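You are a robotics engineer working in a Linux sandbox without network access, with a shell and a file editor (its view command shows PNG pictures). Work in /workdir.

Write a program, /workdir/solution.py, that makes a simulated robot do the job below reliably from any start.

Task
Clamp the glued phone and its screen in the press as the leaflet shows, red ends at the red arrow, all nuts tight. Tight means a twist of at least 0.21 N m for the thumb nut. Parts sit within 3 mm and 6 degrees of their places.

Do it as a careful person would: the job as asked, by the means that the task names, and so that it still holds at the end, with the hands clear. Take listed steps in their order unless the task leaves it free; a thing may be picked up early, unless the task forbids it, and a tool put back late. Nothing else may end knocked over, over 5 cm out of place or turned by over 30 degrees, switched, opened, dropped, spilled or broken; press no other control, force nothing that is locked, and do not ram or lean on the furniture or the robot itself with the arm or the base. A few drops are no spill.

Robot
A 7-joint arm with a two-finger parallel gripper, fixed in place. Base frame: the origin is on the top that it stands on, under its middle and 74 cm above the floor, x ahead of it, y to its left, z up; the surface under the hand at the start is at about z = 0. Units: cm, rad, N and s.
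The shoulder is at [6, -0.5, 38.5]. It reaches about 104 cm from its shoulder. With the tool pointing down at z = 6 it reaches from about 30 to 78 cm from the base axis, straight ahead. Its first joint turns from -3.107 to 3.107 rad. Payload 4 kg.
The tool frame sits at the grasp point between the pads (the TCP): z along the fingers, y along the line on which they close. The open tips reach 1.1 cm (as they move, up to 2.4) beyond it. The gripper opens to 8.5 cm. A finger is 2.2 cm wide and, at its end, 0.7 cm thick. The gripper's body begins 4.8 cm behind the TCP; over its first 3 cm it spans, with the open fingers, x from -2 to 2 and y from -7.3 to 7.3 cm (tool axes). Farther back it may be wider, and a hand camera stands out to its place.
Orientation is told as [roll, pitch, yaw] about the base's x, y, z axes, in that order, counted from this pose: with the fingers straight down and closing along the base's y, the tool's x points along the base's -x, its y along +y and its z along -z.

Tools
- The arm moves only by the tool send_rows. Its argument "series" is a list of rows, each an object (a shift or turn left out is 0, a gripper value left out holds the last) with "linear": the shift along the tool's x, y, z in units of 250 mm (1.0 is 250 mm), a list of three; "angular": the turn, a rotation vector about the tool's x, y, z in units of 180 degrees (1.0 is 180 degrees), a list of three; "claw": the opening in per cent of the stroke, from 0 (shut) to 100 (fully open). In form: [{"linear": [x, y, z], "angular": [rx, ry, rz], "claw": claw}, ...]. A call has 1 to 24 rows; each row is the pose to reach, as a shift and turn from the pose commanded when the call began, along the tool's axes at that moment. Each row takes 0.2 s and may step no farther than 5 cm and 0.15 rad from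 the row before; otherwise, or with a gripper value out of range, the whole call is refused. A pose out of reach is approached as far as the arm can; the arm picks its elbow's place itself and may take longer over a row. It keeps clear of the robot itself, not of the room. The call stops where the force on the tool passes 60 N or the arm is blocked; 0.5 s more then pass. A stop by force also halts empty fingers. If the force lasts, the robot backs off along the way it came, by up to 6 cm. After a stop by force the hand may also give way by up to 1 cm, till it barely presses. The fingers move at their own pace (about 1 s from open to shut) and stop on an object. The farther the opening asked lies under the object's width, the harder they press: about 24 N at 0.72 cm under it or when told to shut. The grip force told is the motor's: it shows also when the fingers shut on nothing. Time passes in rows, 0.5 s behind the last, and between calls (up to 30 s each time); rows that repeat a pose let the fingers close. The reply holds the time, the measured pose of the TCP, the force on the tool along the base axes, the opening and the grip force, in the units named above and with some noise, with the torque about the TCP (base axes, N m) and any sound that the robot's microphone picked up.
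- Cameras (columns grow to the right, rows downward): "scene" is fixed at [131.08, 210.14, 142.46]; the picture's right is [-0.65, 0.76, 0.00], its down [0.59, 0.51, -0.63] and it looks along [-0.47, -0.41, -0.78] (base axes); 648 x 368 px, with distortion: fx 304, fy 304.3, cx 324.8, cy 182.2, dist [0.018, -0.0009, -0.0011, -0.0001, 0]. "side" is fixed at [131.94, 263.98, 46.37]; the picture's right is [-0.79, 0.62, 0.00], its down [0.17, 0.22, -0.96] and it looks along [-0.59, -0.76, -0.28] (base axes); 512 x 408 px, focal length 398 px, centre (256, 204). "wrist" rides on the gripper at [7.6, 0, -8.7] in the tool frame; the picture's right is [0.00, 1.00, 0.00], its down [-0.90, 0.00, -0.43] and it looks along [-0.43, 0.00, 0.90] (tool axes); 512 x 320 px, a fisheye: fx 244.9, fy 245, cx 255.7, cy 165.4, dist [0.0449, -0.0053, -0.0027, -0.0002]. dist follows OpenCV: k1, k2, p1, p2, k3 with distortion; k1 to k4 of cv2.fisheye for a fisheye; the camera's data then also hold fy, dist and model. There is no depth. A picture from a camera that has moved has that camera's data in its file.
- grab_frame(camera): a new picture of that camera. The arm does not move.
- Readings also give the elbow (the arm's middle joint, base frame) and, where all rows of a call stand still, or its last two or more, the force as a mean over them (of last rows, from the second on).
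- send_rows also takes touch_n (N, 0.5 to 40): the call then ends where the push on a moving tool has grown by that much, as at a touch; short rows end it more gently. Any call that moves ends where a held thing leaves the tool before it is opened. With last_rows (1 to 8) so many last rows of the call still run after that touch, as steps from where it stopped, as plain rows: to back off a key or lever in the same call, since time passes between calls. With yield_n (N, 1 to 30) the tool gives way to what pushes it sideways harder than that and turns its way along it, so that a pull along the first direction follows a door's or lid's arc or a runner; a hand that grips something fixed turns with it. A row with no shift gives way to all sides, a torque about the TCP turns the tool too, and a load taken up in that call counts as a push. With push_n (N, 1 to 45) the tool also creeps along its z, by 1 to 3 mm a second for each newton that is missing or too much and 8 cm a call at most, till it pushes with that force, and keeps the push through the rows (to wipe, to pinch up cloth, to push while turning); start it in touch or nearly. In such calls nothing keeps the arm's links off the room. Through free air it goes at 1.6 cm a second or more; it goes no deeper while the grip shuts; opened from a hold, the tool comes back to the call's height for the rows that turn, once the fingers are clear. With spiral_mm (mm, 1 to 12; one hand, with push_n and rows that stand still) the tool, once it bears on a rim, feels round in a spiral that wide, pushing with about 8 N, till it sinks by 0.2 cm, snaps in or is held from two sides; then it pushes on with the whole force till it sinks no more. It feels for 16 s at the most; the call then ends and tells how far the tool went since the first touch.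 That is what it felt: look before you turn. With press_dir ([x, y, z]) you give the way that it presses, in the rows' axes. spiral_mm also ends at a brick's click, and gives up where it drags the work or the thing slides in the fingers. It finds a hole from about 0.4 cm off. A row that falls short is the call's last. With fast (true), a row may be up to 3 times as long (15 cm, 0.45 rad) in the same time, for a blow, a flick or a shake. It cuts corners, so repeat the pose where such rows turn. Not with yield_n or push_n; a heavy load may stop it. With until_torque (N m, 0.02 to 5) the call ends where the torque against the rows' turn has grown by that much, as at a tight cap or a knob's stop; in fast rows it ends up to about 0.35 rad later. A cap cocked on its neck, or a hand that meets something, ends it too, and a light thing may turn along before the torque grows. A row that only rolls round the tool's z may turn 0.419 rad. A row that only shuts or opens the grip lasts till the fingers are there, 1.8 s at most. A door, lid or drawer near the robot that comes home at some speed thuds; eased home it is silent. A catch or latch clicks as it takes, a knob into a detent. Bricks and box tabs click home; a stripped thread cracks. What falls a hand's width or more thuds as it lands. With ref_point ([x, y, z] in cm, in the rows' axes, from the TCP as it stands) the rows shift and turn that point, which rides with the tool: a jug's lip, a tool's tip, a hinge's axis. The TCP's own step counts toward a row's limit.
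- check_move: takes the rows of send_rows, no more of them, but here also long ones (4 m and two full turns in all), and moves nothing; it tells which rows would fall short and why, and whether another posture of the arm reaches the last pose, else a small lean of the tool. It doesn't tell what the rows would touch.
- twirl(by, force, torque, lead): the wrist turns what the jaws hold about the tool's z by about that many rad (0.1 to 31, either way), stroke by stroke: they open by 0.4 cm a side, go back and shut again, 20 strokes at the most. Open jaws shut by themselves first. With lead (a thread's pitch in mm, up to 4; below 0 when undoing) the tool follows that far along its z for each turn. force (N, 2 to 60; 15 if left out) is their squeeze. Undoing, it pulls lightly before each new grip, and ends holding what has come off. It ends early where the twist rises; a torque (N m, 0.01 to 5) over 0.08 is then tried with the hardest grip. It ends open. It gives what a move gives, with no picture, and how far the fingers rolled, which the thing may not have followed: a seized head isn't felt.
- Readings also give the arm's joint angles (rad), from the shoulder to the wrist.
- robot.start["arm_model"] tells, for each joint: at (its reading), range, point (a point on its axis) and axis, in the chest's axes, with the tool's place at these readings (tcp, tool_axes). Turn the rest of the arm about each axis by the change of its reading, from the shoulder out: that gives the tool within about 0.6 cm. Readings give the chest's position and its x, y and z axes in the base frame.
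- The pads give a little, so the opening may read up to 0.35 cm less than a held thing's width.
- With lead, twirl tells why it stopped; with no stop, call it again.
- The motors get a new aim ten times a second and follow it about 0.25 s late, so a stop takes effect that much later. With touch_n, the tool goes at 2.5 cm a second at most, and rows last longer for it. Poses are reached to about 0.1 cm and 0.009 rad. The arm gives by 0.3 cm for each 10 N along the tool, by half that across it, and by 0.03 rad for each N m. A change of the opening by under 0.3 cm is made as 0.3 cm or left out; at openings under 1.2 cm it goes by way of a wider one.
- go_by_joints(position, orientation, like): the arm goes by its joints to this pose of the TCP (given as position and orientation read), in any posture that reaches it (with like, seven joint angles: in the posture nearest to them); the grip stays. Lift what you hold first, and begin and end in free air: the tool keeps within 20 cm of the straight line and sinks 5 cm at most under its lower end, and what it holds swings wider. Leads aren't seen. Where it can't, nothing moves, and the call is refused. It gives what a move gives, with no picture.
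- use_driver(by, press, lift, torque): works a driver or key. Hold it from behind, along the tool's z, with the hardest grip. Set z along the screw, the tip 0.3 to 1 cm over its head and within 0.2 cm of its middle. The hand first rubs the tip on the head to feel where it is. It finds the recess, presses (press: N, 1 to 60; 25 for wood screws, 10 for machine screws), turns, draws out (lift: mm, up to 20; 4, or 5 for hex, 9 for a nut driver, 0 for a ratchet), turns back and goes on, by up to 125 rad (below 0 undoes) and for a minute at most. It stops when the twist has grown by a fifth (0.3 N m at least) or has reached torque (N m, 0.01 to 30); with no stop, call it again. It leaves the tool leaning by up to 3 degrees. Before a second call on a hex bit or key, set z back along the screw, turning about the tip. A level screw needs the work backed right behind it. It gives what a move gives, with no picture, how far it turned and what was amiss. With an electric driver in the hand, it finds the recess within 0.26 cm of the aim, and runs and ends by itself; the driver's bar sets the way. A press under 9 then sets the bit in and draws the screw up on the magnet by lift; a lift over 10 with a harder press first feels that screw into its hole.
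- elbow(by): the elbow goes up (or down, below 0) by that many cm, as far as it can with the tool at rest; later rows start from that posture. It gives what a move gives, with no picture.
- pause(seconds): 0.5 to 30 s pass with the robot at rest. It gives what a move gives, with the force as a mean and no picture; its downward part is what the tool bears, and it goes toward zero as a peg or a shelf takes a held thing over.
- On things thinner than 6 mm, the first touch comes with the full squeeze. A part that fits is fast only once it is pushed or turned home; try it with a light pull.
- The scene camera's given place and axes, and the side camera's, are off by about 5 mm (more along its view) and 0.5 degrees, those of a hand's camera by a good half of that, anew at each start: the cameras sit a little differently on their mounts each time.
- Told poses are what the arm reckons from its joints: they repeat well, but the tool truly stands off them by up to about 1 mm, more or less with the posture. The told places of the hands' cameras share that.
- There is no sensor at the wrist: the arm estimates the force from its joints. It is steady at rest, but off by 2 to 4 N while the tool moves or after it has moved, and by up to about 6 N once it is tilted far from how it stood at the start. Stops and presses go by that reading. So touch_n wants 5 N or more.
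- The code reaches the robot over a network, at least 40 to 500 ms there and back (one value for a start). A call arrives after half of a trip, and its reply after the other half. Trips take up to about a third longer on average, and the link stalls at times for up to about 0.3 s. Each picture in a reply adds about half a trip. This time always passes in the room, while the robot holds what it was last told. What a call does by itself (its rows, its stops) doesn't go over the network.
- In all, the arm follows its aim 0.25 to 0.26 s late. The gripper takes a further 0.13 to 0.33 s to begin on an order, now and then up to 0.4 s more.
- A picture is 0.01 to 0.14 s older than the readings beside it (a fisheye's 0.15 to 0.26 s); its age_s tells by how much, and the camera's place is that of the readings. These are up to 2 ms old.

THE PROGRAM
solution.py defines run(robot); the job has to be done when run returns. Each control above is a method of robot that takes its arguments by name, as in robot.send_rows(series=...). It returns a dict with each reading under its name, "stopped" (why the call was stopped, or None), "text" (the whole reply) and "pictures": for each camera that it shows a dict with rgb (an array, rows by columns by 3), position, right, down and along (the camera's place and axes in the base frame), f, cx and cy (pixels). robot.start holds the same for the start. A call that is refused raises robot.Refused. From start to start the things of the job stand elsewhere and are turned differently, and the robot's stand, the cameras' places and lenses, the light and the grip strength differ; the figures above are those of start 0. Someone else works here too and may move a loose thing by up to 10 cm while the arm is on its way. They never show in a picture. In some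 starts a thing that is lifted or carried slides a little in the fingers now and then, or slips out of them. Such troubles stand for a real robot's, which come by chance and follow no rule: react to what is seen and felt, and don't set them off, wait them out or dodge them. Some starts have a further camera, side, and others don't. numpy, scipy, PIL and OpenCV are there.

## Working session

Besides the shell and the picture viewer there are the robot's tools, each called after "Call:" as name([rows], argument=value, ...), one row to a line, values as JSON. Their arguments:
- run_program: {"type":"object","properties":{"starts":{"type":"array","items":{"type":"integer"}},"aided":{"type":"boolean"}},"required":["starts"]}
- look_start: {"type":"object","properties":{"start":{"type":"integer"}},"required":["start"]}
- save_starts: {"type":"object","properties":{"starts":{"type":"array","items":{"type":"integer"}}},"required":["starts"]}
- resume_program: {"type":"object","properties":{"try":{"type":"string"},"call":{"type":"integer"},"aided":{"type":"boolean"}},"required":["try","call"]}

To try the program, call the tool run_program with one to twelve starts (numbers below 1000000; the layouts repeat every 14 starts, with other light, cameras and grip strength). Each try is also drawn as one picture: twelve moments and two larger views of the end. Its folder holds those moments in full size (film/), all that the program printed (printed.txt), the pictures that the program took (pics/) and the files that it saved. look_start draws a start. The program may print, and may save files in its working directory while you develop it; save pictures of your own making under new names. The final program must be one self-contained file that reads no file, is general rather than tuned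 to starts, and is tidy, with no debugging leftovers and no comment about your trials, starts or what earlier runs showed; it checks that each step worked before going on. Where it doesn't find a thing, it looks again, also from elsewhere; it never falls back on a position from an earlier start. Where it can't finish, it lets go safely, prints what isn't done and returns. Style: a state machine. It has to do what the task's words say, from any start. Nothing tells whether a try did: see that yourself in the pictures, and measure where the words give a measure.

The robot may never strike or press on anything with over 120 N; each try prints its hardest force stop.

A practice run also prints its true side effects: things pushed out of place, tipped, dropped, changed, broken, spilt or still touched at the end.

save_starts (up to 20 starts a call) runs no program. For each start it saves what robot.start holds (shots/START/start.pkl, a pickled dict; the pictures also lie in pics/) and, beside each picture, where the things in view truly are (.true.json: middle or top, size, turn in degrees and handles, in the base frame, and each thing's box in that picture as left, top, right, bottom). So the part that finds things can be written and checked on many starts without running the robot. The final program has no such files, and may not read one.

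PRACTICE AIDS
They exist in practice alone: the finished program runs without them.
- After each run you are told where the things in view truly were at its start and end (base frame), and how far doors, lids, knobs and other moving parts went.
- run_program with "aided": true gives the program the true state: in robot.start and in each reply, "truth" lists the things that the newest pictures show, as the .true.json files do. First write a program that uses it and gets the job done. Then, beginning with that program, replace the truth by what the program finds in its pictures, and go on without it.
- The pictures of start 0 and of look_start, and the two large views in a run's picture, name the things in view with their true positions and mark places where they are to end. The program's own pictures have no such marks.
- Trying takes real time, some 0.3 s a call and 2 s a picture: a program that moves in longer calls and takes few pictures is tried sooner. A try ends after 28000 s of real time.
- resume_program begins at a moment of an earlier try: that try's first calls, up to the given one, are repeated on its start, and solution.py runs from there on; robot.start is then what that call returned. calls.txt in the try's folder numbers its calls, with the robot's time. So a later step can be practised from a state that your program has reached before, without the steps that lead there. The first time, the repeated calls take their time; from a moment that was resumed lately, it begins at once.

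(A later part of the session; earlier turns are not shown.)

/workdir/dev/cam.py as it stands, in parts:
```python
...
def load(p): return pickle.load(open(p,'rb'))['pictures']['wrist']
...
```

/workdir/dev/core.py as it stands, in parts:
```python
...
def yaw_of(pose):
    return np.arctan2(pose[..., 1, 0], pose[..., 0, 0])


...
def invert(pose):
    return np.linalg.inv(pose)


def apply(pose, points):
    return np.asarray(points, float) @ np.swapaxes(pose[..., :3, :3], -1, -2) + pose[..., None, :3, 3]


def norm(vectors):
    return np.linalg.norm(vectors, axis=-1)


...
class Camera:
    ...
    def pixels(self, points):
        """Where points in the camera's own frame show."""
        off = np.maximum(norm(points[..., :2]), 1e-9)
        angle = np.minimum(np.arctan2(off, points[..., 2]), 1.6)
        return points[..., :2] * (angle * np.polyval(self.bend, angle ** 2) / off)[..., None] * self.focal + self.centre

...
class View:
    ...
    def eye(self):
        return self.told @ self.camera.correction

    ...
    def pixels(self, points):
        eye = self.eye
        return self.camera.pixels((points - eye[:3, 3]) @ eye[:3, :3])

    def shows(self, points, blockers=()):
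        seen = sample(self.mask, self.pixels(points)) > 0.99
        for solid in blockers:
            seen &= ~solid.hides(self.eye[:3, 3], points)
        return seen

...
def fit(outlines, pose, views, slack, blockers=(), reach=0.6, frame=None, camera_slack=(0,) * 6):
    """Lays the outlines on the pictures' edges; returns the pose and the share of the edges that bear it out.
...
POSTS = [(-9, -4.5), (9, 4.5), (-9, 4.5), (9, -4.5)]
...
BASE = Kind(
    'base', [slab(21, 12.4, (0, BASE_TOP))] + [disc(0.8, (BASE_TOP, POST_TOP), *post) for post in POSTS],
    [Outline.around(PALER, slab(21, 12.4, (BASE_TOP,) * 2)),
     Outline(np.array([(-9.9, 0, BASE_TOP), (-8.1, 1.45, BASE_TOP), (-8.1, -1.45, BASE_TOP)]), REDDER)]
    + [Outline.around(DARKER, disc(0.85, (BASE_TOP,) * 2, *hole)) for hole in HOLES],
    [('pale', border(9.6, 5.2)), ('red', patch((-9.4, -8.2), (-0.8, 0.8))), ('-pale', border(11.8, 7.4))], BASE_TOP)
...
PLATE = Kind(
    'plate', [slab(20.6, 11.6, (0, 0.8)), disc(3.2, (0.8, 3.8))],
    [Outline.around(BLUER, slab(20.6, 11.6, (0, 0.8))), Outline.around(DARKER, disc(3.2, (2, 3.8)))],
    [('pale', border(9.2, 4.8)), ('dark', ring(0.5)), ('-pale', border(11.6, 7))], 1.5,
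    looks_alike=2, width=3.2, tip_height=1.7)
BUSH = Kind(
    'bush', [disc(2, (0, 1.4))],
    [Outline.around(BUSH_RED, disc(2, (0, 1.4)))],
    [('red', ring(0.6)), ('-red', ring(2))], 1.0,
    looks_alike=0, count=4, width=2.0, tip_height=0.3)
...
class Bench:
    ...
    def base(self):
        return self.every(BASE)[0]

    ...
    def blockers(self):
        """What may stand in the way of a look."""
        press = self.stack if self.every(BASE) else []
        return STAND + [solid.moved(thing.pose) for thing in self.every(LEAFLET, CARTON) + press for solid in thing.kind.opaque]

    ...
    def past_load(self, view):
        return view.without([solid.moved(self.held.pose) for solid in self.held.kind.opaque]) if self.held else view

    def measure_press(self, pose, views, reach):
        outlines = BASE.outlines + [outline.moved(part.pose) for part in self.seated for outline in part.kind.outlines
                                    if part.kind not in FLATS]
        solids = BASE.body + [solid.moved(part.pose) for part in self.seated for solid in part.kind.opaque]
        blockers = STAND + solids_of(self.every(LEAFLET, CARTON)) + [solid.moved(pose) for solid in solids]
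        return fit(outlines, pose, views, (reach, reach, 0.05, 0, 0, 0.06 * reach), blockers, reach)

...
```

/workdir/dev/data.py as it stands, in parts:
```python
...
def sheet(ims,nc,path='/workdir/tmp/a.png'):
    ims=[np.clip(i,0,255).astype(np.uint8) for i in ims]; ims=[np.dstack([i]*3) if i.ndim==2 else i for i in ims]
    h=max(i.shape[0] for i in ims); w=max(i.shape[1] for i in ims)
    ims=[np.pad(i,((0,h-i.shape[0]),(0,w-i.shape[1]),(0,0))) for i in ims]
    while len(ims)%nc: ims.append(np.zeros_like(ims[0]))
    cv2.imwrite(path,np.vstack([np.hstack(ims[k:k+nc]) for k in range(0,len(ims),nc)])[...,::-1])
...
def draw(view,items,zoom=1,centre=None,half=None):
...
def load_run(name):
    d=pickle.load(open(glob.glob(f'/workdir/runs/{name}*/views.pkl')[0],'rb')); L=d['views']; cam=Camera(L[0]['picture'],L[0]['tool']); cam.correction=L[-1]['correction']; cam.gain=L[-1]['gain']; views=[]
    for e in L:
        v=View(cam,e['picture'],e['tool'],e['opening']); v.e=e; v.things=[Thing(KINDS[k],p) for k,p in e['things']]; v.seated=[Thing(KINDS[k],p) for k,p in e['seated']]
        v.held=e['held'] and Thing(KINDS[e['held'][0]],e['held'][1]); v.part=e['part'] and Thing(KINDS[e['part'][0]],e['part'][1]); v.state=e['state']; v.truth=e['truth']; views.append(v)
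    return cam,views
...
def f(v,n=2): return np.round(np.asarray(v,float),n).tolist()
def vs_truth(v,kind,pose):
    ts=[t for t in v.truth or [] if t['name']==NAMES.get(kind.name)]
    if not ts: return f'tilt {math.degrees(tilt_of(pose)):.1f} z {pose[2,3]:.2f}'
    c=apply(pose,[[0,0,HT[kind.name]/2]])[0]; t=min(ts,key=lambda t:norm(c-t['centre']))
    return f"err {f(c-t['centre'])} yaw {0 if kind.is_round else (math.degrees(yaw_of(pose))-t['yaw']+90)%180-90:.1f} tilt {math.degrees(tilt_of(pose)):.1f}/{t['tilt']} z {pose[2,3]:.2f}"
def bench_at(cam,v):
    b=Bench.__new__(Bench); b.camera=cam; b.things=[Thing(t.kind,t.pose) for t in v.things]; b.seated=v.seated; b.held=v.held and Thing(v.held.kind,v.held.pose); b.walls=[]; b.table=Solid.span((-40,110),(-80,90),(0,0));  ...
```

```bash
cd /workdir && grep -n "fit base" runs/016_start19/log.txt | tail -40 | cut -c1-170; grep -n "AFTER_SETBACK" runs/016_start19/log.txt | head -20 | cut -c1-200
```

```text
92:  fit base v30x1 s=0.94 d=[0.01, 0.05, -0.01] r=[0.0, 0.0, -0.0] z=-0.04 err [-0.01, 0.1, -0.04] yaw 0.6 tilt 0.0/0
99:  fit base v32x1 s=0.92 d=[-0.0, -0.02, 0.0] r=[0.0, 0.0, -0.0] z=-0.04 err [-0.02, 0.08, -0.04] yaw 0.5 tilt 0.0/0
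121:  fit base v36x1 s=0.99 d=[-0.01, 0.01, -0.0] r=[0.0, 0.0, -0.2] z=-0.04 err [-0.03, 0.09, -0.04] yaw 0.4 tilt 0.0/0
124:  fit base v37x1 s=0.99 d=[-0.0, -0.05, -0.01] r=[0.0, 0.0, -0.0] z=-0.04 err [-0.03, 0.04, -0.04] yaw 0.4 tilt 0.0/0
131:  fit base v39x1 s=0.92 d=[-0.01, 0.03, -0.0] r=[0.0, 0.0, 0.0] z=-0.04 err [-0.04, 0.07, -0.04] yaw 0.4 tilt 0.0/0
153:  fit base v43x1 s=0.98 d=[0.04, -0.06, 0.0] r=[0.0, 0.0, 0.1] z=-0.04 err [0.0, 0.01, -0.04] yaw 0.5 tilt 0.0/0
156:  fit base v44x1 s=0.98 d=[0.01, -0.05, -0.0] r=[0.0, 0.0, 0.1] z=-0.04 err [0.01, -0.03, -0.04] yaw 0.5 tilt 0.0/0
163:  fit base v46x1 s=0.89 d=[-0.03, 0.05, 0.0] r=[0.0, 0.0, -0.1] z=-0.04 err [-0.02, 0.02, -0.04] yaw 0.5 tilt 0.0/0
207:  fit base v54x1 s=0.98 d=[-0.01, 0.03, 0.02] r=[0.0, 0.0, 0.1] z=-0.02 err [-0.03, 0.04, -0.02] yaw 0.5 tilt 0.0/0
210:  fit base v55x1 s=0.84 d=[0.03, 0.0, 0.03] r=[0.0, 0.0, -0.1] z=0.01 err [0.0, 0.05, 0.01] yaw 0.5 tilt 0.0/0
217:  fit base v57x1 s=0.95 d=[-0.03, 0.04, 0.0] r=[0.0, 0.0, 0.1] z=0.01 err [-0.03, 0.09, 0.01] yaw 0.5 tilt 0.0/0
243:  fit base v61x1 s=1.00 d=[-0.0, -0.0, -0.02] r=[0.0, 0.0, 0.1] z=-0.00 err [-0.03, 0.09, -0.0] yaw 0.6 tilt 0.0/0
246:  fit base v62x1 s=0.98 d=[-0.01, -0.01, -0.01] r=[0.0, 0.0, 0.0] z=-0.01 err [-0.05, 0.07, -0.01] yaw 0.7 tilt 0.0/0
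253:  fit base v64x1 s=0.92 d=[0.02, 0.0, -0.0] r=[0.0, 0.0, -0.1] z=-0.01 err [-0.03, 0.07, -0.01] yaw 0.5 tilt 0.0/0
304:  fit base v73x1 s=0.99 d=[-0.01, -0.02, -0.01] r=[0.0, 0.0, 0.1] z=-0.02 err [-0.03, 0.06, -0.02] yaw 0.6 tilt 0.0/0
307:  fit base v74x1 s=0.95 d=[-0.02, 0.0, 0.01] r=[0.0, 0.0, 0.1] z=-0.02 err [-0.05, 0.06, -0.02] yaw 0.7 tilt 0.0/0
314:  fit base v76x1 s=0.91 d=[0.03, 0.02, -0.0] r=[0.0, 0.0, -0.2] z=-0.02 err [-0.02, 0.07, -0.02] yaw 0.5 tilt 0.0/0
341:  fit base v80x1 s=0.94 d=[0.0, -0.02, -0.0] r=[0.0, 0.0, -0.1] z=-0.03 err [-0.02, 0.06, -0.03] yaw 0.5 tilt 0.0/0
344:  fit base v81x1 s=0.76 d=[0.01, 0.0, 0.0] r=[0.0, 0.0, -0.2] z=-0.03 err [-0.01, 0.06, -0.03] yaw 0.3 tilt 0.0/0
351:  fit base v83x1 s=0.92 d=[0.03, -0.01, 0.02] r=[0.0, 0.0, 0.3] z=-0.00 err [0.02, 0.05, -0.0] yaw 0.5 tilt 0.0/0
378:  fit base v87x1 s=0.97 d=[-0.06, 0.03, -0.01] r=[0.0, 0.0, 0.1] z=-0.02 err [-0.03, 0.08, -0.02] yaw 0.7 tilt 0.0/0
381:  fit base v88x1 s=0.96 d=[-0.02, -0.02, 0.0] r=[0.0, 0.0, 0.0] z=-0.01 err [-0.06, 0.07, -0.01] yaw 0.7 tilt 0.0/0
388:  fit base v90x1 s=0.87 d=[0.04, 0.01, 0.0] r=[0.0, 0.0, -0.2] z=-0.01 err [-0.02, 0.07, -0.01] yaw 0.5 tilt 0.0/0
415:  fit base v94x1 s=0.83 d=[-0.01, 0.02, -0.01] r=[0.0, 0.0, 0.0] z=-0.02 err [-0.03, 0.09, -0.02] yaw 0.5 tilt 0.0/0
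418:  fit base v95x1 s=0.84 d=[0.0, -0.02, -0.01] r=[0.0, 0.0, -0.0] z=-0.02 err [-0.03, 0.08, -0.02] yaw 0.5 tilt 0.0/0
426:  fit base v97x1 s=0.75 d=[0.01, -0.02, -0.01] r=[0.0, 0.0, 0.0] z=-0.03 err [-0.02, 0.06, -0.03] yaw 0.6 tilt 0.0/0
451:  fit base v101x1 s=0.62 d=[-0.01, -0.01, 0.02] r=[0.0, 0.0, -0.2] z=-0.01 err [-0.02, 0.05, -0.01] yaw 0.4 tilt 0.0/0
454:  fit base v102x1 s=0.62 d=[0.01, 0.01, 0.01] r=[0.0, 0.0, 0.0] z=-0.00 err [-0.01, 0.06, -0.0] yaw 0.4 tilt 0.0/0
462:  fit base v104x1 s=0.57 d=[-0.01, -0.0, 0.0] r=[0.0, 0.0, -0.0] z=-0.00 err [-0.02, 0.06, -0.0] yaw 0.4 tilt 0.0/0
484:  fit base v108x1 s=0.64 d=[-0.02, 0.01, -0.02] r=[0.0, 0.0, 0.2] z=-0.02 err [-0.04, 0.07, -0.02] yaw 0.6 tilt 0.0/0
487:  fit base v109x1 s=0.64 d=[0.01, 0.01, -0.01] r=[0.0, 0.0, -0.0] z=-0.03 err [-0.03, 0.07, -0.03] yaw 0.6 tilt 0.0/0
495:  fit base v111x1 s=0.64 d=[0.0, 0.0, -0.0] r=[0.0, 0.0, 0.0] z=-0.04 err [-0.03, 0.07, -0.04] yaw 0.6 tilt 0.0/0
517:  fit base v115x1 s=0.56 d=[0.02, -0.01, 0.02] r=[0.0, 0.0, 0.0] z=-0.02 err [-0.01, 0.07, -0.02] yaw 0.6 tilt 0.0/0
520:  fit base v116x1 s=0.54 d=[0.01, 0.02, 0.02] r=[0.0, 0.0, -0.1] z=-0.01 err [0.01, 0.09, -0.01] yaw 0.5 tilt 0.0/0
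528:  fit base v118x1 s=0.60 d=[-0.02, 0.03, 0.01] r=[0.0, 0.0, -0.0] z=0.01 err [-0.01, 0.11, 0.01] yaw 0.5 tilt 0.0/0
550:  fit base v122x1 s=0.46 d=[-0.04, -0.13, 0.03] r=[0.0, 0.0, -0.0] z=0.04 err [-0.05, -0.02, 0.04] yaw 0.4 tilt 0.0/0
562:  fit base v127x1 s=0.47 d=[0.02, -0.15, 0.0] r=[0.0, 0.0, 0.1] z=0.01 err [0.01, -0.04, 0.01] yaw 0.6 tilt 0.0/0
574:  fit base v132x1 s=0.54 d=[-0.0, -0.04, 0.01] r=[0.0, 0.0, 0.1] z=0.02 err [-0.01, 0.07, 0.02] yaw 0.6 tilt 0.0/0
577:  fit base v133x1 s=0.52 d=[0.02, -0.03, 0.01] r=[0.0, 0.0, -0.0] z=0.03 err [0.0, 0.05, 0.03] yaw 0.5 tilt 0.0/0
585:  fit base v135x1 s=0.48 d=[0.03, -0.0, 0.0] r=[0.0, 0.0, 0.1] z=0.03 err [0.03, 0.05, 0.03] yaw 0.6 tilt 0.0/0
275:AFTER_SETBACK #284 phone left 12 (572s) stopped in row 4: the held thing left the tool; the commanded pose is now the measured one
551:AFTER_SETBACK #532 bush left 5 (965s) the base is not where it was
563:AFTER_SETBACK #549 bush left 5 (1004s) the base is not where it was
602:AFTER_SETBACK #589 nut left 4 (1092s) stopped in row 7: the held thing left the tool; the commanded pose is now the measured one
```

```bash
cd /workdir && cat > tmp/g.py <<'EOF'
# press-fit edge diagnostics: g.py RUN "[ids]"
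from data import *
import core
cam,views=load_run(sys.argv[1]); ims=[]
_fe=core.find_edges; last=[None]
def fe(view,pose,outlines,blockers,reach):
    r=_fe(view,pose,outlines,blockers,reach); last[0]=(view,pose,r); return r
core.find_edges=fe
for i in eval(sys.argv[2]):
    v=views[i]; b=bench_at(cam,v)
    pose,s=b.measure_press(b.base.pose,[b.past_load(v)],0.5)
    view,p,r=last[0]; z=1.55
    im=draw(v,[],z); px=view.pixels(apply(pose,r[:,:3])); miss=((px-r[:,5:7])*r[:,3:5]).sum(1); good=r[:,7]*(np.abs(miss)<1)
    for q,g in zip(px,good): cv2.circle(im,tuple(((q+.5)*z*4-2).astype(int).tolist()),5,(0,255,0) if g>.5 else (255,0,255),-1,cv2.LINE_AA,2)
    cv2.putText(im,f'{i} {v.state} {s:.2f}',(5,20),0,.6,(255,255,0),2); ims.append(im)
    print(i,f'{s:.2f}',vs_truth(v,BASE,pose),[(int(o),int((r[:,8]==o).sum()),round(good[r[:,8]==o].mean(),2)) for o in np.unique(r[:,8])])
sheet(ims,2)
EOF
./py tmp/g.py 016_start19 "[101,122,132,135]"
```

```text
101 0.62 err [-0.02, 0.05, -0.01] yaw 0.4 tilt 0.0/0 z -0.01 [(0, 59, np.float64(0.92)), (1, 21, np.float64(0.2)), (8, 15, np.float64(0.51)), (10, 25, np.float64(0.45)), (12, 14, np.float64(0.74)), (14, 58, np.float64(0.66)), (15, 41, np.float64(0.39))]
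122 0.47 err [-0.06, -0.01, 0.04] yaw 0.4 tilt 0.0/0 z 0.04 [(0, 79, np.float64(0.85)), (1, 11, np.float64(0.2)), (8, 9, np.float64(0.0)), (9, 27, np.float64(0.3)), (10, 22, np.float64(0.56)), (11, 7, np.float64(0.96)), (12, 3, np.float64(0.07)), (13, 28, np.float64(0.3)), (14, 90, np.float64(0.26)), (15, 47, np.float64(0.32)), (16, 20, np.float64(0.35)), (17, 1, np.float64(1.0)), (18, 20, np.float64(0.55))]
132 0.54 err [-0.01, 0.07, 0.02] yaw 0.6 tilt 0.0/0 z 0.02 [(0, 94, np.float64(0.73)), (9, 29, np.float64(0.06)), (10, 13, np.float64(0.1)), (11, 28, np.float64(0.27)), (12, 24, np.float64(0.21)), (13, 17, np.float64(0.22)), (14, 106, np.float64(0.52)), (15, 45, np.float64(0.71)), (16, 6, np.float64(0.5)), (17, 38, np.float64(0.5)), (18, 19, np.float64(0.42))]
135 0.48 err [0.03, 0.05, 0.03] yaw 0.6 tilt 0.0/0 z 0.03 [(0, 96, np.float64(0.67)), (9, 30, np.float64(0.02)), (10, 13, np.float64(0.08)), (11, 26, np.float64(0.27)), (12, 24, np.float64(0.21)), (13, 17, np.float64(0.2)), (14, 103, np.float64(0.65)), (15, 46, np.float64(0.46)), (16, 3, np.float64(1.0)), (17, 39, np.float64(0.28)), (18, 19, np.float64(0.42))]
```

View /workdir/tmp/a.png

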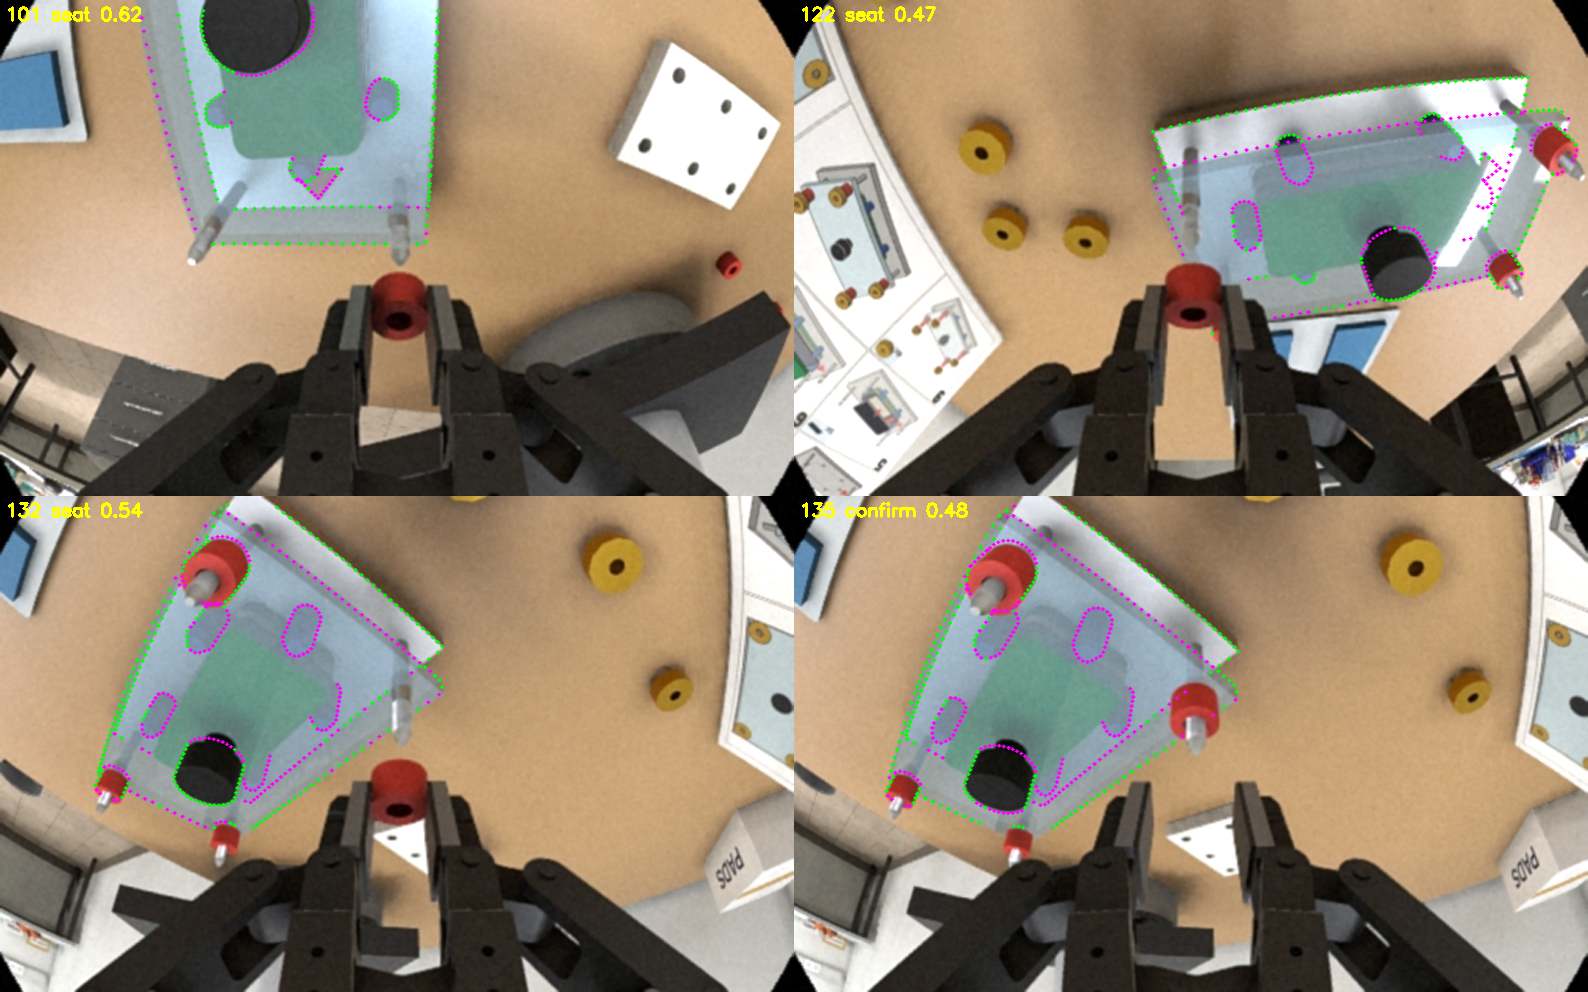

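```bash
cd /workdir && cat > tmp/h.py <<'EOF'
from data import *
for run in sys.argv[1:]:
    cam,views=load_run(run)
    v=[v for v in views if v.truth and any(t['name']=='spring bush' and t['centre'][2]>4 for t in v.truth)][-1]
    b=bench_at(cam,v)
    print(run)
    for t in v.truth:
        print(t['name'],t['centre'],t['size'],t.get('tilt'),t.get('yaw'),f(apply(invert(b.base.pose),[t['centre']])[0]))
    for kind in (PLATE,BUSH):
        for part in b.stack:
            if part.kind is kind:
                vs=[w for w in views if w.state in('seat','confirm') and any(p.kind is kind and np.allclose(b.base.pose@p.pose,part.pose,atol=.01) for p in w.seated)]
                if not vs: continue
                vs=[bench_at(cam,w).past_load(w) for w in vs]
                for k,ol in enumerate(kind.outlines):
                    p,s=fit([ol],part.pose,vs,(.3,.3,.5,0,0,.03),b.blockers(),0.5); print(kind.name,k,len(vs),round(s,2),f((invert(b.base.pose)@p)[:3,3]))
EOF
./py tmp/h.py 016_start19 016_start27
```

```text
016_start19
press base [38.2, 5.4, 4.1] [21.0, 12.4, 8.2] 0 -32.0 [0.02, -0.04, 4.07]
silicone pad [38.2, 5.4, 1.9] [12.3, 5.8, 1.0] 0 -31.0 [0.02, -0.04, 1.87]
glued phone [38.2, 5.5, 2.8] [12.4, 5.9, 0.7] 0 -32.0 [-0.03, 0.04, 2.77]
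new screen [38.2, 5.4, 3.3] [12.4, 5.9, 0.3] 0 -32.0 [0.02, -0.04, 3.27]
silicone pad [38.3, 5.5, 3.9] [12.3, 5.8, 1.0] 0 149.0 [0.05, 0.09, 3.87]
clear press plate [38.3, 5.4, 6.3] [20.6, 11.6, 3.8] 0 -32.0 [0.11, 0.01, 6.27]
stop peg [36.8, 10.7, 2.3] [1.4, 1.4, 3.8] 0 -9.0 [-3.94, 3.75, 2.27]
spring bush [48.2, 4.6, 6.1] [2.0, 2.0, 1.4] 0 99.0 [8.97, 4.49, 6.07]
spring bush [32.8, 14.0, 6.1] [2.0, 2.0, 1.4] 0 174.0 [-9.07, 4.47, 6.07]
spring bush [43.6, -3.1, 6.1] [2.0, 2.0, 1.4] 0 129.0 [9.06, -4.48, 6.07]
thumb nut [58.0, 1.0, 0.8] [3.0, 3.0, 1.5] 0 97.0 [19.21, 6.54, 0.77]
thumb nut [54.7, -5.9, 7.2] [3.0, 3.0, 1.5] 1 -114.0 [19.99, -1.07, 7.17]
thumb nut [45.2, -21.4, 0.8] [3.0, 3.0, 1.5] 0 -140.0 [19.98, -19.25, 0.77]
thumb nut [47.6, -11.1, 0.8] [3.0, 3.0, 1.5] 0 172.0 [16.65, -9.21, 0.77]
press leaflet [63.5, -24.0, 13.3] [42.0, 19.3, 26.5] 0 -135.0 [36.95, -11.92, 13.27]
stop stand [21.9, -12.0, 0.8] [11.8, 7.3, 1.5] 0 -135.0 [-4.8, -23.39, 0.77]
plate 0 18 0.65 [-0.04, 0.06, 4.51]
plate 1 18 0.68 [0.05, 0.08, 4.31]
bush 0 14 0.86 [-8.98, -4.47, 5.36]
bush 0 10 0.8 [8.99, 4.48, 5.34]
bush 0 6 0.8 [-9.14, 4.46, 5.3]
016_start27
press base [56.7, -27.2, 4.1] [21.0, 12.4, 8.2] 0 53.0 [-0.04, 0.08, 4.15]
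silicone pad [56.7, -27.2, 3.9] [12.3, 5.8, 1.0] 0 -126.0 [-0.04, 0.08, 3.95]
glued phone [56.8, -27.2, 2.8] [12.4, 5.9, 0.7] 0 54.0 [0.02, 0.0, 2.85]
new screen [56.8, -27.1, 3.2] [12.4, 5.9, 0.3] 0 54.0 [0.1, 0.06, 3.25]
silicone pad [56.7, -27.2, 1.9] [12.3, 5.8, 1.0] 0 53.0 [-0.04, 0.08, 1.95]
clear press plate [56.7, -27.2, 6.3] [20.6, 11.6, 3.8] 0 -127.0 [-0.04, 0.08, 6.35]
spring bush [82.9, -33.6, 11.5] [2.0, 2.0, 1.4] 0 -87.0 [10.69, -24.66, 11.55]
stop stand [78.0, -21.0, 0.8] [11.8, 7.3, 1.5] 0 0.0 [17.77, -13.15, 0.85]
plate 0 19 0.44 [0.01, 0.1, 4.43]
plate 1 19 0.56 [0.01, 0.02, 4.35]
bush 0 15 0.83 [-9.0, -4.45, 5.37]
bush 0 9 0.9 [9.04, 4.46, 5.38]
```

```bash
cd /workdir && for r in 016_start14 016_start15 016_start19 016_start27; do echo == $r; grep -B3 -A3 "AFTER_SETBACK.*left the tool" runs/$r/log.txt | grep -E "left the tool|things" | grep -v AFTER | sed -e 's/; the commanded.*//' | cut -c1-260; grep REFUSED runs/$r/log.txt | head -5 | cut -c1-330; done
```

```text
== 016_start14
  #119 send_rows {'touch_n': 10} t 266 [47.28, 28.69, 6.39] F [-2.0, -1.0, -1.0] op 0.36 stopped in row 15: the held thing left the tool
  #149 go_by_joints  t 325 [47.91, 40.25, 10.43] F [-3.0, -1.0, 0.0] op 0.36 the held thing left the tool
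  things [('peg', [46.1, 47.2, 0.6], 90, 'err [-0.03, -0.07, -0.11] yaw 0.0 tilt 89.9/90')]
  #211 go_by_joints  t 436 [48.32, 25.09, 13.63] F [-2.0, -1.0, -1.0] op 0.36 the held thing left the tool
  things [('peg', [56.7, 23.7, 0.8], 90, 'err [-0.1, -0.03, 0.1] yaw 0.0 tilt 89.9/90')]
  #340 go_by_joints  t 680 [18.08, -29.79, 34.05] F [-3.0, -1.0, -1.0] op 0.32 the held thing left the tool
  things [('peg', [10.4, -32.9, 0.7], 90, 'err [-0.09, 0.09, -0.02] yaw 0.0 tilt 89.9/90')]
== 016_start15
  #173 go_by_joints  t 406 [53.06, 22.85, 13.73] F [-1.0, -2.0, -1.0] op 0.35 the held thing left the tool
  things [('peg', [53.1, 21.8, 2.2], 90, 'err [0.01, 0.0, 0.06] yaw 0.0 tilt 89.7/91')]
  #209 go_by_joints  t 488 [35.56, 20.75, 31.18] F [-1.0, -0.0, 0.0] op 0.29 the held thing left the tool
  things [('peg', [35.3, 21.4, 0.7], 90, 'err [0.12, -0.01, 0.02] yaw 0.0 tilt 89.7/90')]
== 016_start19
  #284 send_rows  t 637 [40.7, 29.12, 6.14] F [0.0, -1.0, -1.0] op 4.48 stopped in row 4: the held thing left the tool
  #589 send_rows  t 1245 [52.8, -3.51, 9.0] F [0.0, 0.0, -2.0] op 2.01 stopped in row 7: the held thing left the tool
  #430 go_by_joints REFUSED it found no way there; nothing moved [-1.33, 0.78, -0.79, 2.13, -2.12, -0.44, -0.18] -> [-1.02, 0.67, -0.55, 2.23, -1.43, -0.14, -0.17] [44.2, -20.3, 14.9]
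  #431 go_by_joints REFUSED it found no way there; nothing moved [-1.33, 0.78, -0.79, 2.13, -2.12, -0.44, -0.18] -> [-1.11, 0.5, -0.54, 2.43, -1.46, -0.11, -0.48] [35.2, -18.5, 16.9]
== 016_start27
  #616 go_by_joints REFUSED it found no way there; nothing moved [-0.22, 1.21, 0.52, 0.84, 1.79, -0.45, 0.59] -> [-0.21, 1.07, 0.24, 1.15, 1.25, 0.09, 1.09] [85.8, -33.6, 21.9]
  #617 go_by_joints REFUSED it found no way there; nothing moved [-0.22, 1.21, 0.52, 0.84, 1.79, -0.45, 0.59] -> [-0.21, 1.07, 0.24, 1.15, 1.26, 0.09, 1.09] [85.8, -33.6, 22.0]
  #618 go_by_joints REFUSED it found no way there; nothing moved [-0.22, 1.21, 0.52, 0.84, 1.79, -0.45, 0.59] -> [-0.26, 1.07, 0.17, 1.04, 1.32, 0.15, 1.09] [88.8, -35.4, 26.9]
  #619 go_by_joints REFUSED it found no way there; nothing moved [-0.22, 1.21, 0.52, 0.84, 1.79, -0.45, 0.59] -> [-0.29, 1.12, 0.16, 0.98, 1.32, 0.13, 1.13] [89.1, -37.6, 25.4]
  #621 go_by_joints REFUSED it found no way there; nothing moved [-0.2, 1.17, 0.59, 0.82, 1.86, -0.52, 0.48] -> [-0.21, 1.05, 0.27, 1.14, 1.29, 0.06, 1.04] [86.7, -33.8, 24.7]
```

```bash
cd /workdir && cat tmp/t14.py && cat tmp/lay.py && cat dev/mock.py | head -60
```

```text
from data import *
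from mock import Mock
import time,sys
K=KINDS
for n in eval(sys.argv[1]):
    arm=Arm(Mock(n)); b=Bench(arm); b.table,b.walls,th=pickle.load(open(f'/workdir/tmp/bench{n}.pkl','rb')); b.things=[Thing(K[k],p) for k,p in th]; pl=Planner(arm,b); t0=time.time(); out=[]
    for t in b.things:
        if t.kind in FLATS: t.pose=t.resting(b.every(TRAY))
    for st in leaflet_steps():
        kind,seat=st.kind,st.seat
        if not b.every(kind): continue
        t=min(b.every(kind),key=lambda t:abs(np.hypot(t.pose[0,3]-6,t.pose[1,3])-48))
        if len(sys.argv)<3 or kind in FLATS:
          for rep in range(3):
            m=pl.picking(t,seat); r=np.hypot(t.pose[0,3]-6,t.pose[1,3])
            if m.tool is None:
                t1=time.time(); m=pl.towing(t) if kind in FLATS else m
                if m.tool is None: out.append(f'{kind.name} r{r:.0f} NOPICK'); break
                spot_=apply(invert(t.pose),[m.tool[:3,3]+2.39*m.tool[:3,2]])[0]
                out.append(f'{kind.name} at {f(t.middle,1)} yaw {np.degrees(yaw_of(t.pose)):.0f} tilt {np.degrees(tilt_of(t.pose)):.0f} tow {f(spot_,1)} by {f(m.pull,1)} l{np.degrees(tilt_of(m.tool)):.0f} ({time.time()-t1:.0f}s)')
                t.pose=t.towed(spot_,m.pull)[-1]; t.pose=t.resting(b.every(TRAY))
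            else:
                held=Thing(kind,invert(m.tool)@t.pose); s=pl.seating(held,seat,t); o=''
                if s.cost>10: o=' park' if np.isfinite(pl.parking(held).cost) else ' NOPARK'
                if o or m.cost>3 or rep: out.append(f'{kind.name} r{r:.0f} l{np.degrees(tilt_of(m.tool)):.0f} c{m.cost:.0f}{o}')
                break
        b.things.remove(t); b.seated.append(Thing(kind,seat@shift(Z*(-1.1 if kind is NUT else 0))))
    print('L',n,'; '.join(out),f'{time.time()-t0:.0f}s',flush=True)
from data import *
K=KINDS; ims=[]
col={'base':(0,0,0),'pad':(0,160,0),'phone':(230,130,0),'screen':(0,0,130),'plate':(150,150,150),'peg':(0,0,255),'bush':(255,0,0),'nut':(200,180,0)}
for n in eval(sys.argv[1]):
    table,walls,th=pickle.load(open(f'/workdir/tmp/bench{n}.pkl','rb')); S=3.4; im=np.full((480,512,3),255,np.uint8)
    P=lambda p:(int(256-p[1]*S+(eval(sys.argv[2]) if len(sys.argv)>2 else 0)),int(400-p[0]*S))
    for r in (24.2,72.5,99): cv2.circle(im,P((6,0)),int(r*S),(210,210,210))
    def poly(s,c,t=1): cv2.polylines(im,[cv2.convexHull(np.array([P(p) for p in s.skin()]))],True,c,t)
    poly(table,(160,110,60))
    for s in STAND[:5]: poly(s,(100,100,100))
    for k,p in th:
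        for s in Thing(K[k],p).solids: poly(s,col.get(k,(255,0,255)),2 if k in col else 1)
        if k in('phone','screen','base'): cv2.circle(im,P(apply(p,[[-5 if k!='base' else -9,0,0]])[0]),3,(255,0,0),-1)
    cv2.putText(im,f'L{n}',(5,20),0,.7,(0,0,0),2); ims.append(im)
sheet(ims,3)
import sys,pickle,numpy as np
sys.path.insert(0,'/workdir/dev')
from core import *
class Mock:
    class Refused(Exception): pass
    def __init__(s,n):
        s.start=pickle.load(open(f'/workdir/shots/{n}/start.pkl','rb')); s.k=Kinematics(s.start); s.q=np.array(s.start['joint angles']); s.op=8.51; s.calls=0
    def rep(s,stopped=None):
        T=s.k.forward(s.q)[0]; s.calls+=1
        return {'stopped':stopped,'position':T[:3,3].tolist(),'orientation':Rotation.from_matrix((T@UPRIGHT_TOOL)[:3,:3]).as_euler('xyz').tolist(),'joint angles':s.q.tolist(),'opening':s.op,'grasp_force':0,'text':'','contact_force':[0,0,0]}
    def pause(s,seconds): return s.rep()
    def go_by_joints(s,position,orientation,like): s.q=np.array(like); return s.rep()
    def send_rows(s,series,**kw):
        T=s.k.forward(s.q)[0]
        for r in series:
            s.q,ok=s.k.solve(T@shift(np.array(r['linear'])*25)@turn(np.array(r['angular'])*np.pi),s.q,spare=0)
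            if 'claw' in r: s.op=r['claw']*.0852
        return s.rep()
    def grab_frame(s,camera): return {'pictures':s.start['pictures']}
```

```bash
cd /workdir && ./py tmp/lay.py "[0,1,2,4,5,6]" && cat > tmp/p.py <<'EOF'
from data import *
for n in range(14):
    table,walls,th=pickle.load(open(f'/workdir/tmp/bench{n}.pkl','rb')); p=[p for k,p in th if k=='base'][0]
    P=apply(p,[(x,y,0) for x,y in POSTS]); print(n,f(p[:2,3],1),round(math.degrees(yaw_of(p))),sorted(f(norm(P[:,:2]-(6,0)),1)))
EOF
./py tmp/p.py
```

```text
0 [42.1, 27.0] 155 [37.3, 45.9, 46.6, 53.7]
1 [47.7, 22.7] -135 [37.6, 40.6, 55.3, 57.4]
2 [53.2, 17.1] -133 [40.2, 44.9, 56.8, 60.3]
3 [37.1, 27.0] 0 [31.6, 38.5, 46.0, 51.0]
4 [31.2, 18.3] -127 [21.3, 24.8, 39.0, 41.1]
5 [38.2, 5.5] -31 [23.1, 30.3, 37.7, 42.5]
6 [37.5, -2.0] -147 [21.7, 28.4, 37.2, 41.5]
7 [35.9, 13.9] -100 [24.5, 33.0, 35.9, 42.1]
8 [30.6, 28.4] 2 [28.4, 36.1, 41.6, 47.2]
9 [41.6, 29.1] -17 [37.7, 45.9, 48.3, 55.0]
10 [31.5, 26.1] 3 [27.0, 34.2, 41.2, 46.3]
11 [49.5, 15.6] -139 [36.2, 40.3, 53.5, 56.3]
12 [48.7, -10.7] -45 [34.0, 39.6, 50.2, 54.1]
13 [56.6, -27.1] 53 [52.3, 55.1, 61.3, 63.7]
```

View /workdir/tmp/a.png

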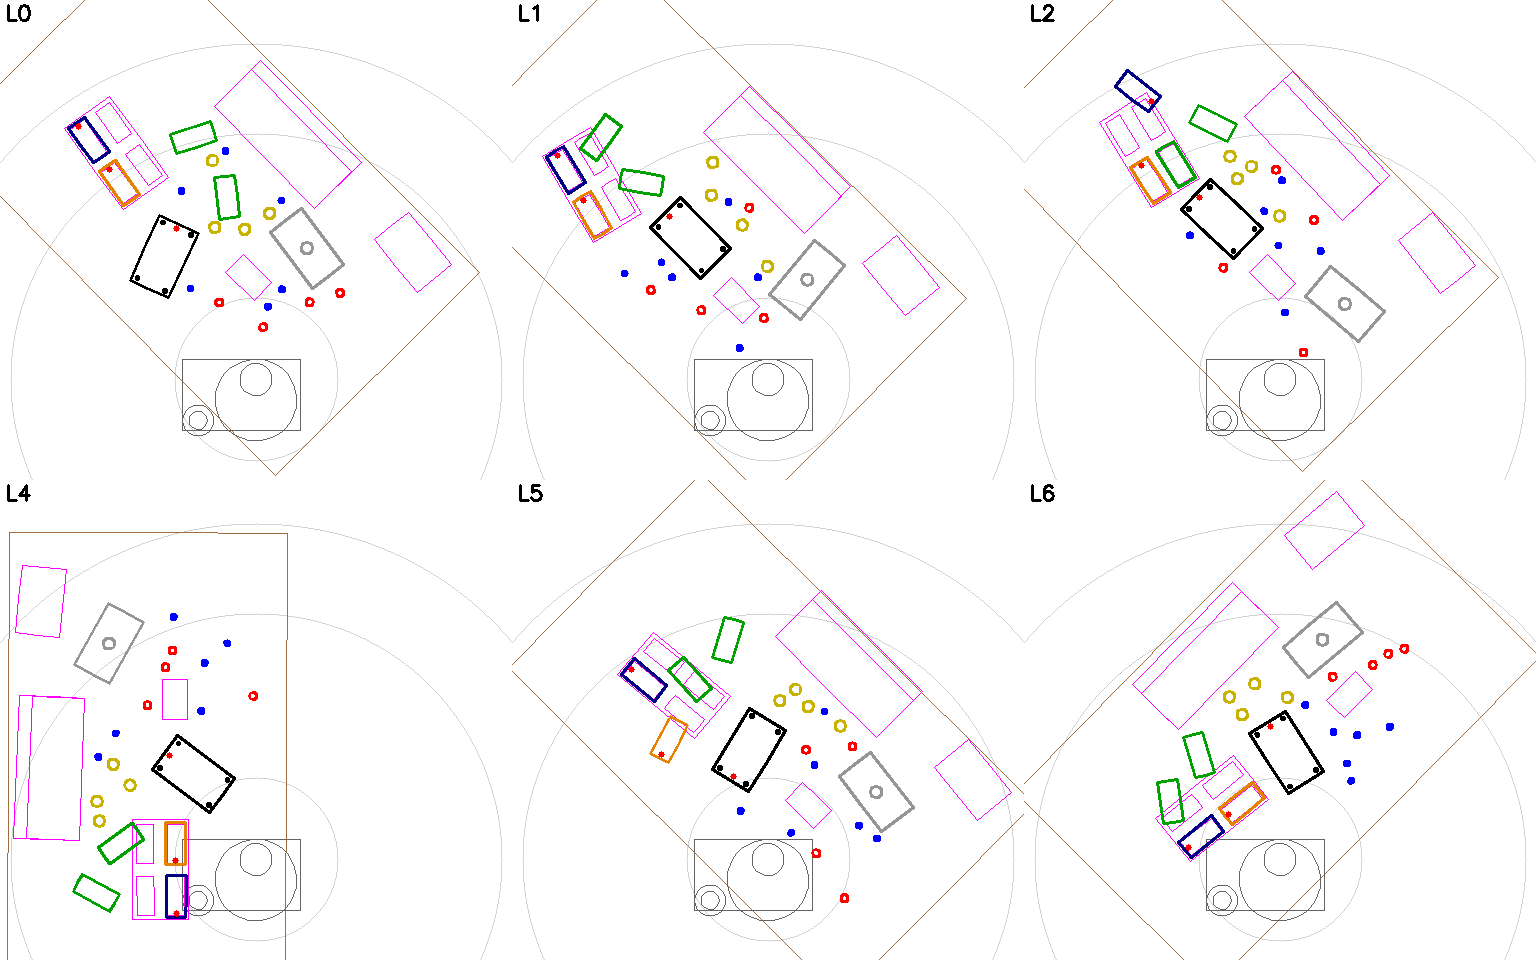

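```bash
cd /workdir && grep -il "twirl\|rolled" runs/*/printed.txt runs/*/calls.txt | head; f=$(grep -il "rolled" runs/*/printed.txt | tail -1); grep -i -n "rolled\|strokes" $f | cut -c1-420 | tail -14; python3 - <<'EOF'
import pickle
s=pickle.load(open('/workdir/shots/0/start.pkl','rb')); print(s['arm_model']['range'])
EOF
```

```text
runs/007_start6/printed.txt
runs/008_start6/printed.txt
runs/007_start6/calls.txt
runs/008_start6/calls.txt
1:{'stopped': None, 'time_s': 384.3, 'position': [47.5, -0.95, 9.41], 'orientation': [0.047, 0.012, 0.567], 'mean force': [0.39, 1.1, 0.02], 'ft_torque': [-0.05, 0.1, 0.06], 'opening': 4.21, 'grasp_force': 0.0, 'fingers rolled': 12.566, 'strokes': 5}
2:{'stopped': 'the twist at the wrist rose to the torque asked for', 'time_s': 452.1, 'position': [47.51, -0.94, 9.27], 'orientation': [0.026, -0.049, 1.766], 'mean force': [1.51, 1.4, 0.7], 'ft_torque': [-0.18, 0.27, 0.0], 'opening': 4.21, 'grasp_force': 0.0, 'fingers rolled': 12.165, 'strokes': 6}
12:fingers rolled: 12.165
13:strokes: 6
[[-3.05433, 3.05433], [-2.19911, 2.19911], [-3.05433, 3.05433], [0.03491, 2.53073], [-3.05433, 3.05433], [-2.04204, 2.04204], [-3.05433, 3.05433]]
```

```bash
cd /workdir && cat > tmp/i.py <<'EOF'
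from data import *
ims=[]
for run in ('016_start14','016_start15'):
    cam,views=load_run(run)
    for i,v in enumerate(views):
        ts=[t for t in v.truth or [] if t['name']=='stop peg' and t['tilt']>60 and t['centre'][2]<3]
        if not ts or v.state not in('examine','take') or len(ims)>=40: continue
        t=ts[0]; c=np.array(t['centre'])
        if v.shows(c) and norm(c-v.eye[:3,3])<40 and (v.state=='take' or i%3==0 ) and sum(1 for k in ims if k[0]==tuple(t['centre']))<6:
            im=draw(v,[],190,c,3.2); cv2.putText(im,f'{run[-2:]} {i} {v.state[:2]}',(3,14),0,.5,(255,255,0),1); ims.append((tuple(t['centre']),im))
sheet([i for _,i in ims],8)
EOF
./py tmp/i.py; cat > tmp/j.py <<'EOF'
from data import *
q=np.array([v.e['joints'] for r in ('016_start14','016_start15','016_start19','016_start27') for v in load_run(r)[1] if v.state in('survey','calibrate','examine','search')])
print(np.sort(np.abs(q[:,1]))[:20].round(2)); print(np.sort(np.abs(q[:,5]))[:20].round(2))
EOF
./py tmp/j.py
```

```text
[0.02 0.04 0.04 0.04 0.04 0.04 0.04 0.04 0.05 0.11 0.11 0.16 0.26 0.26
 0.27 0.27 0.27 0.27 0.27 0.27]
[0.14 0.18 0.23 0.27 0.34 0.36 0.42 0.42 0.45 0.48 0.49 0.49 0.49 0.49
 0.49 0.5  0.5  0.5  0.5  0.5 ]
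```

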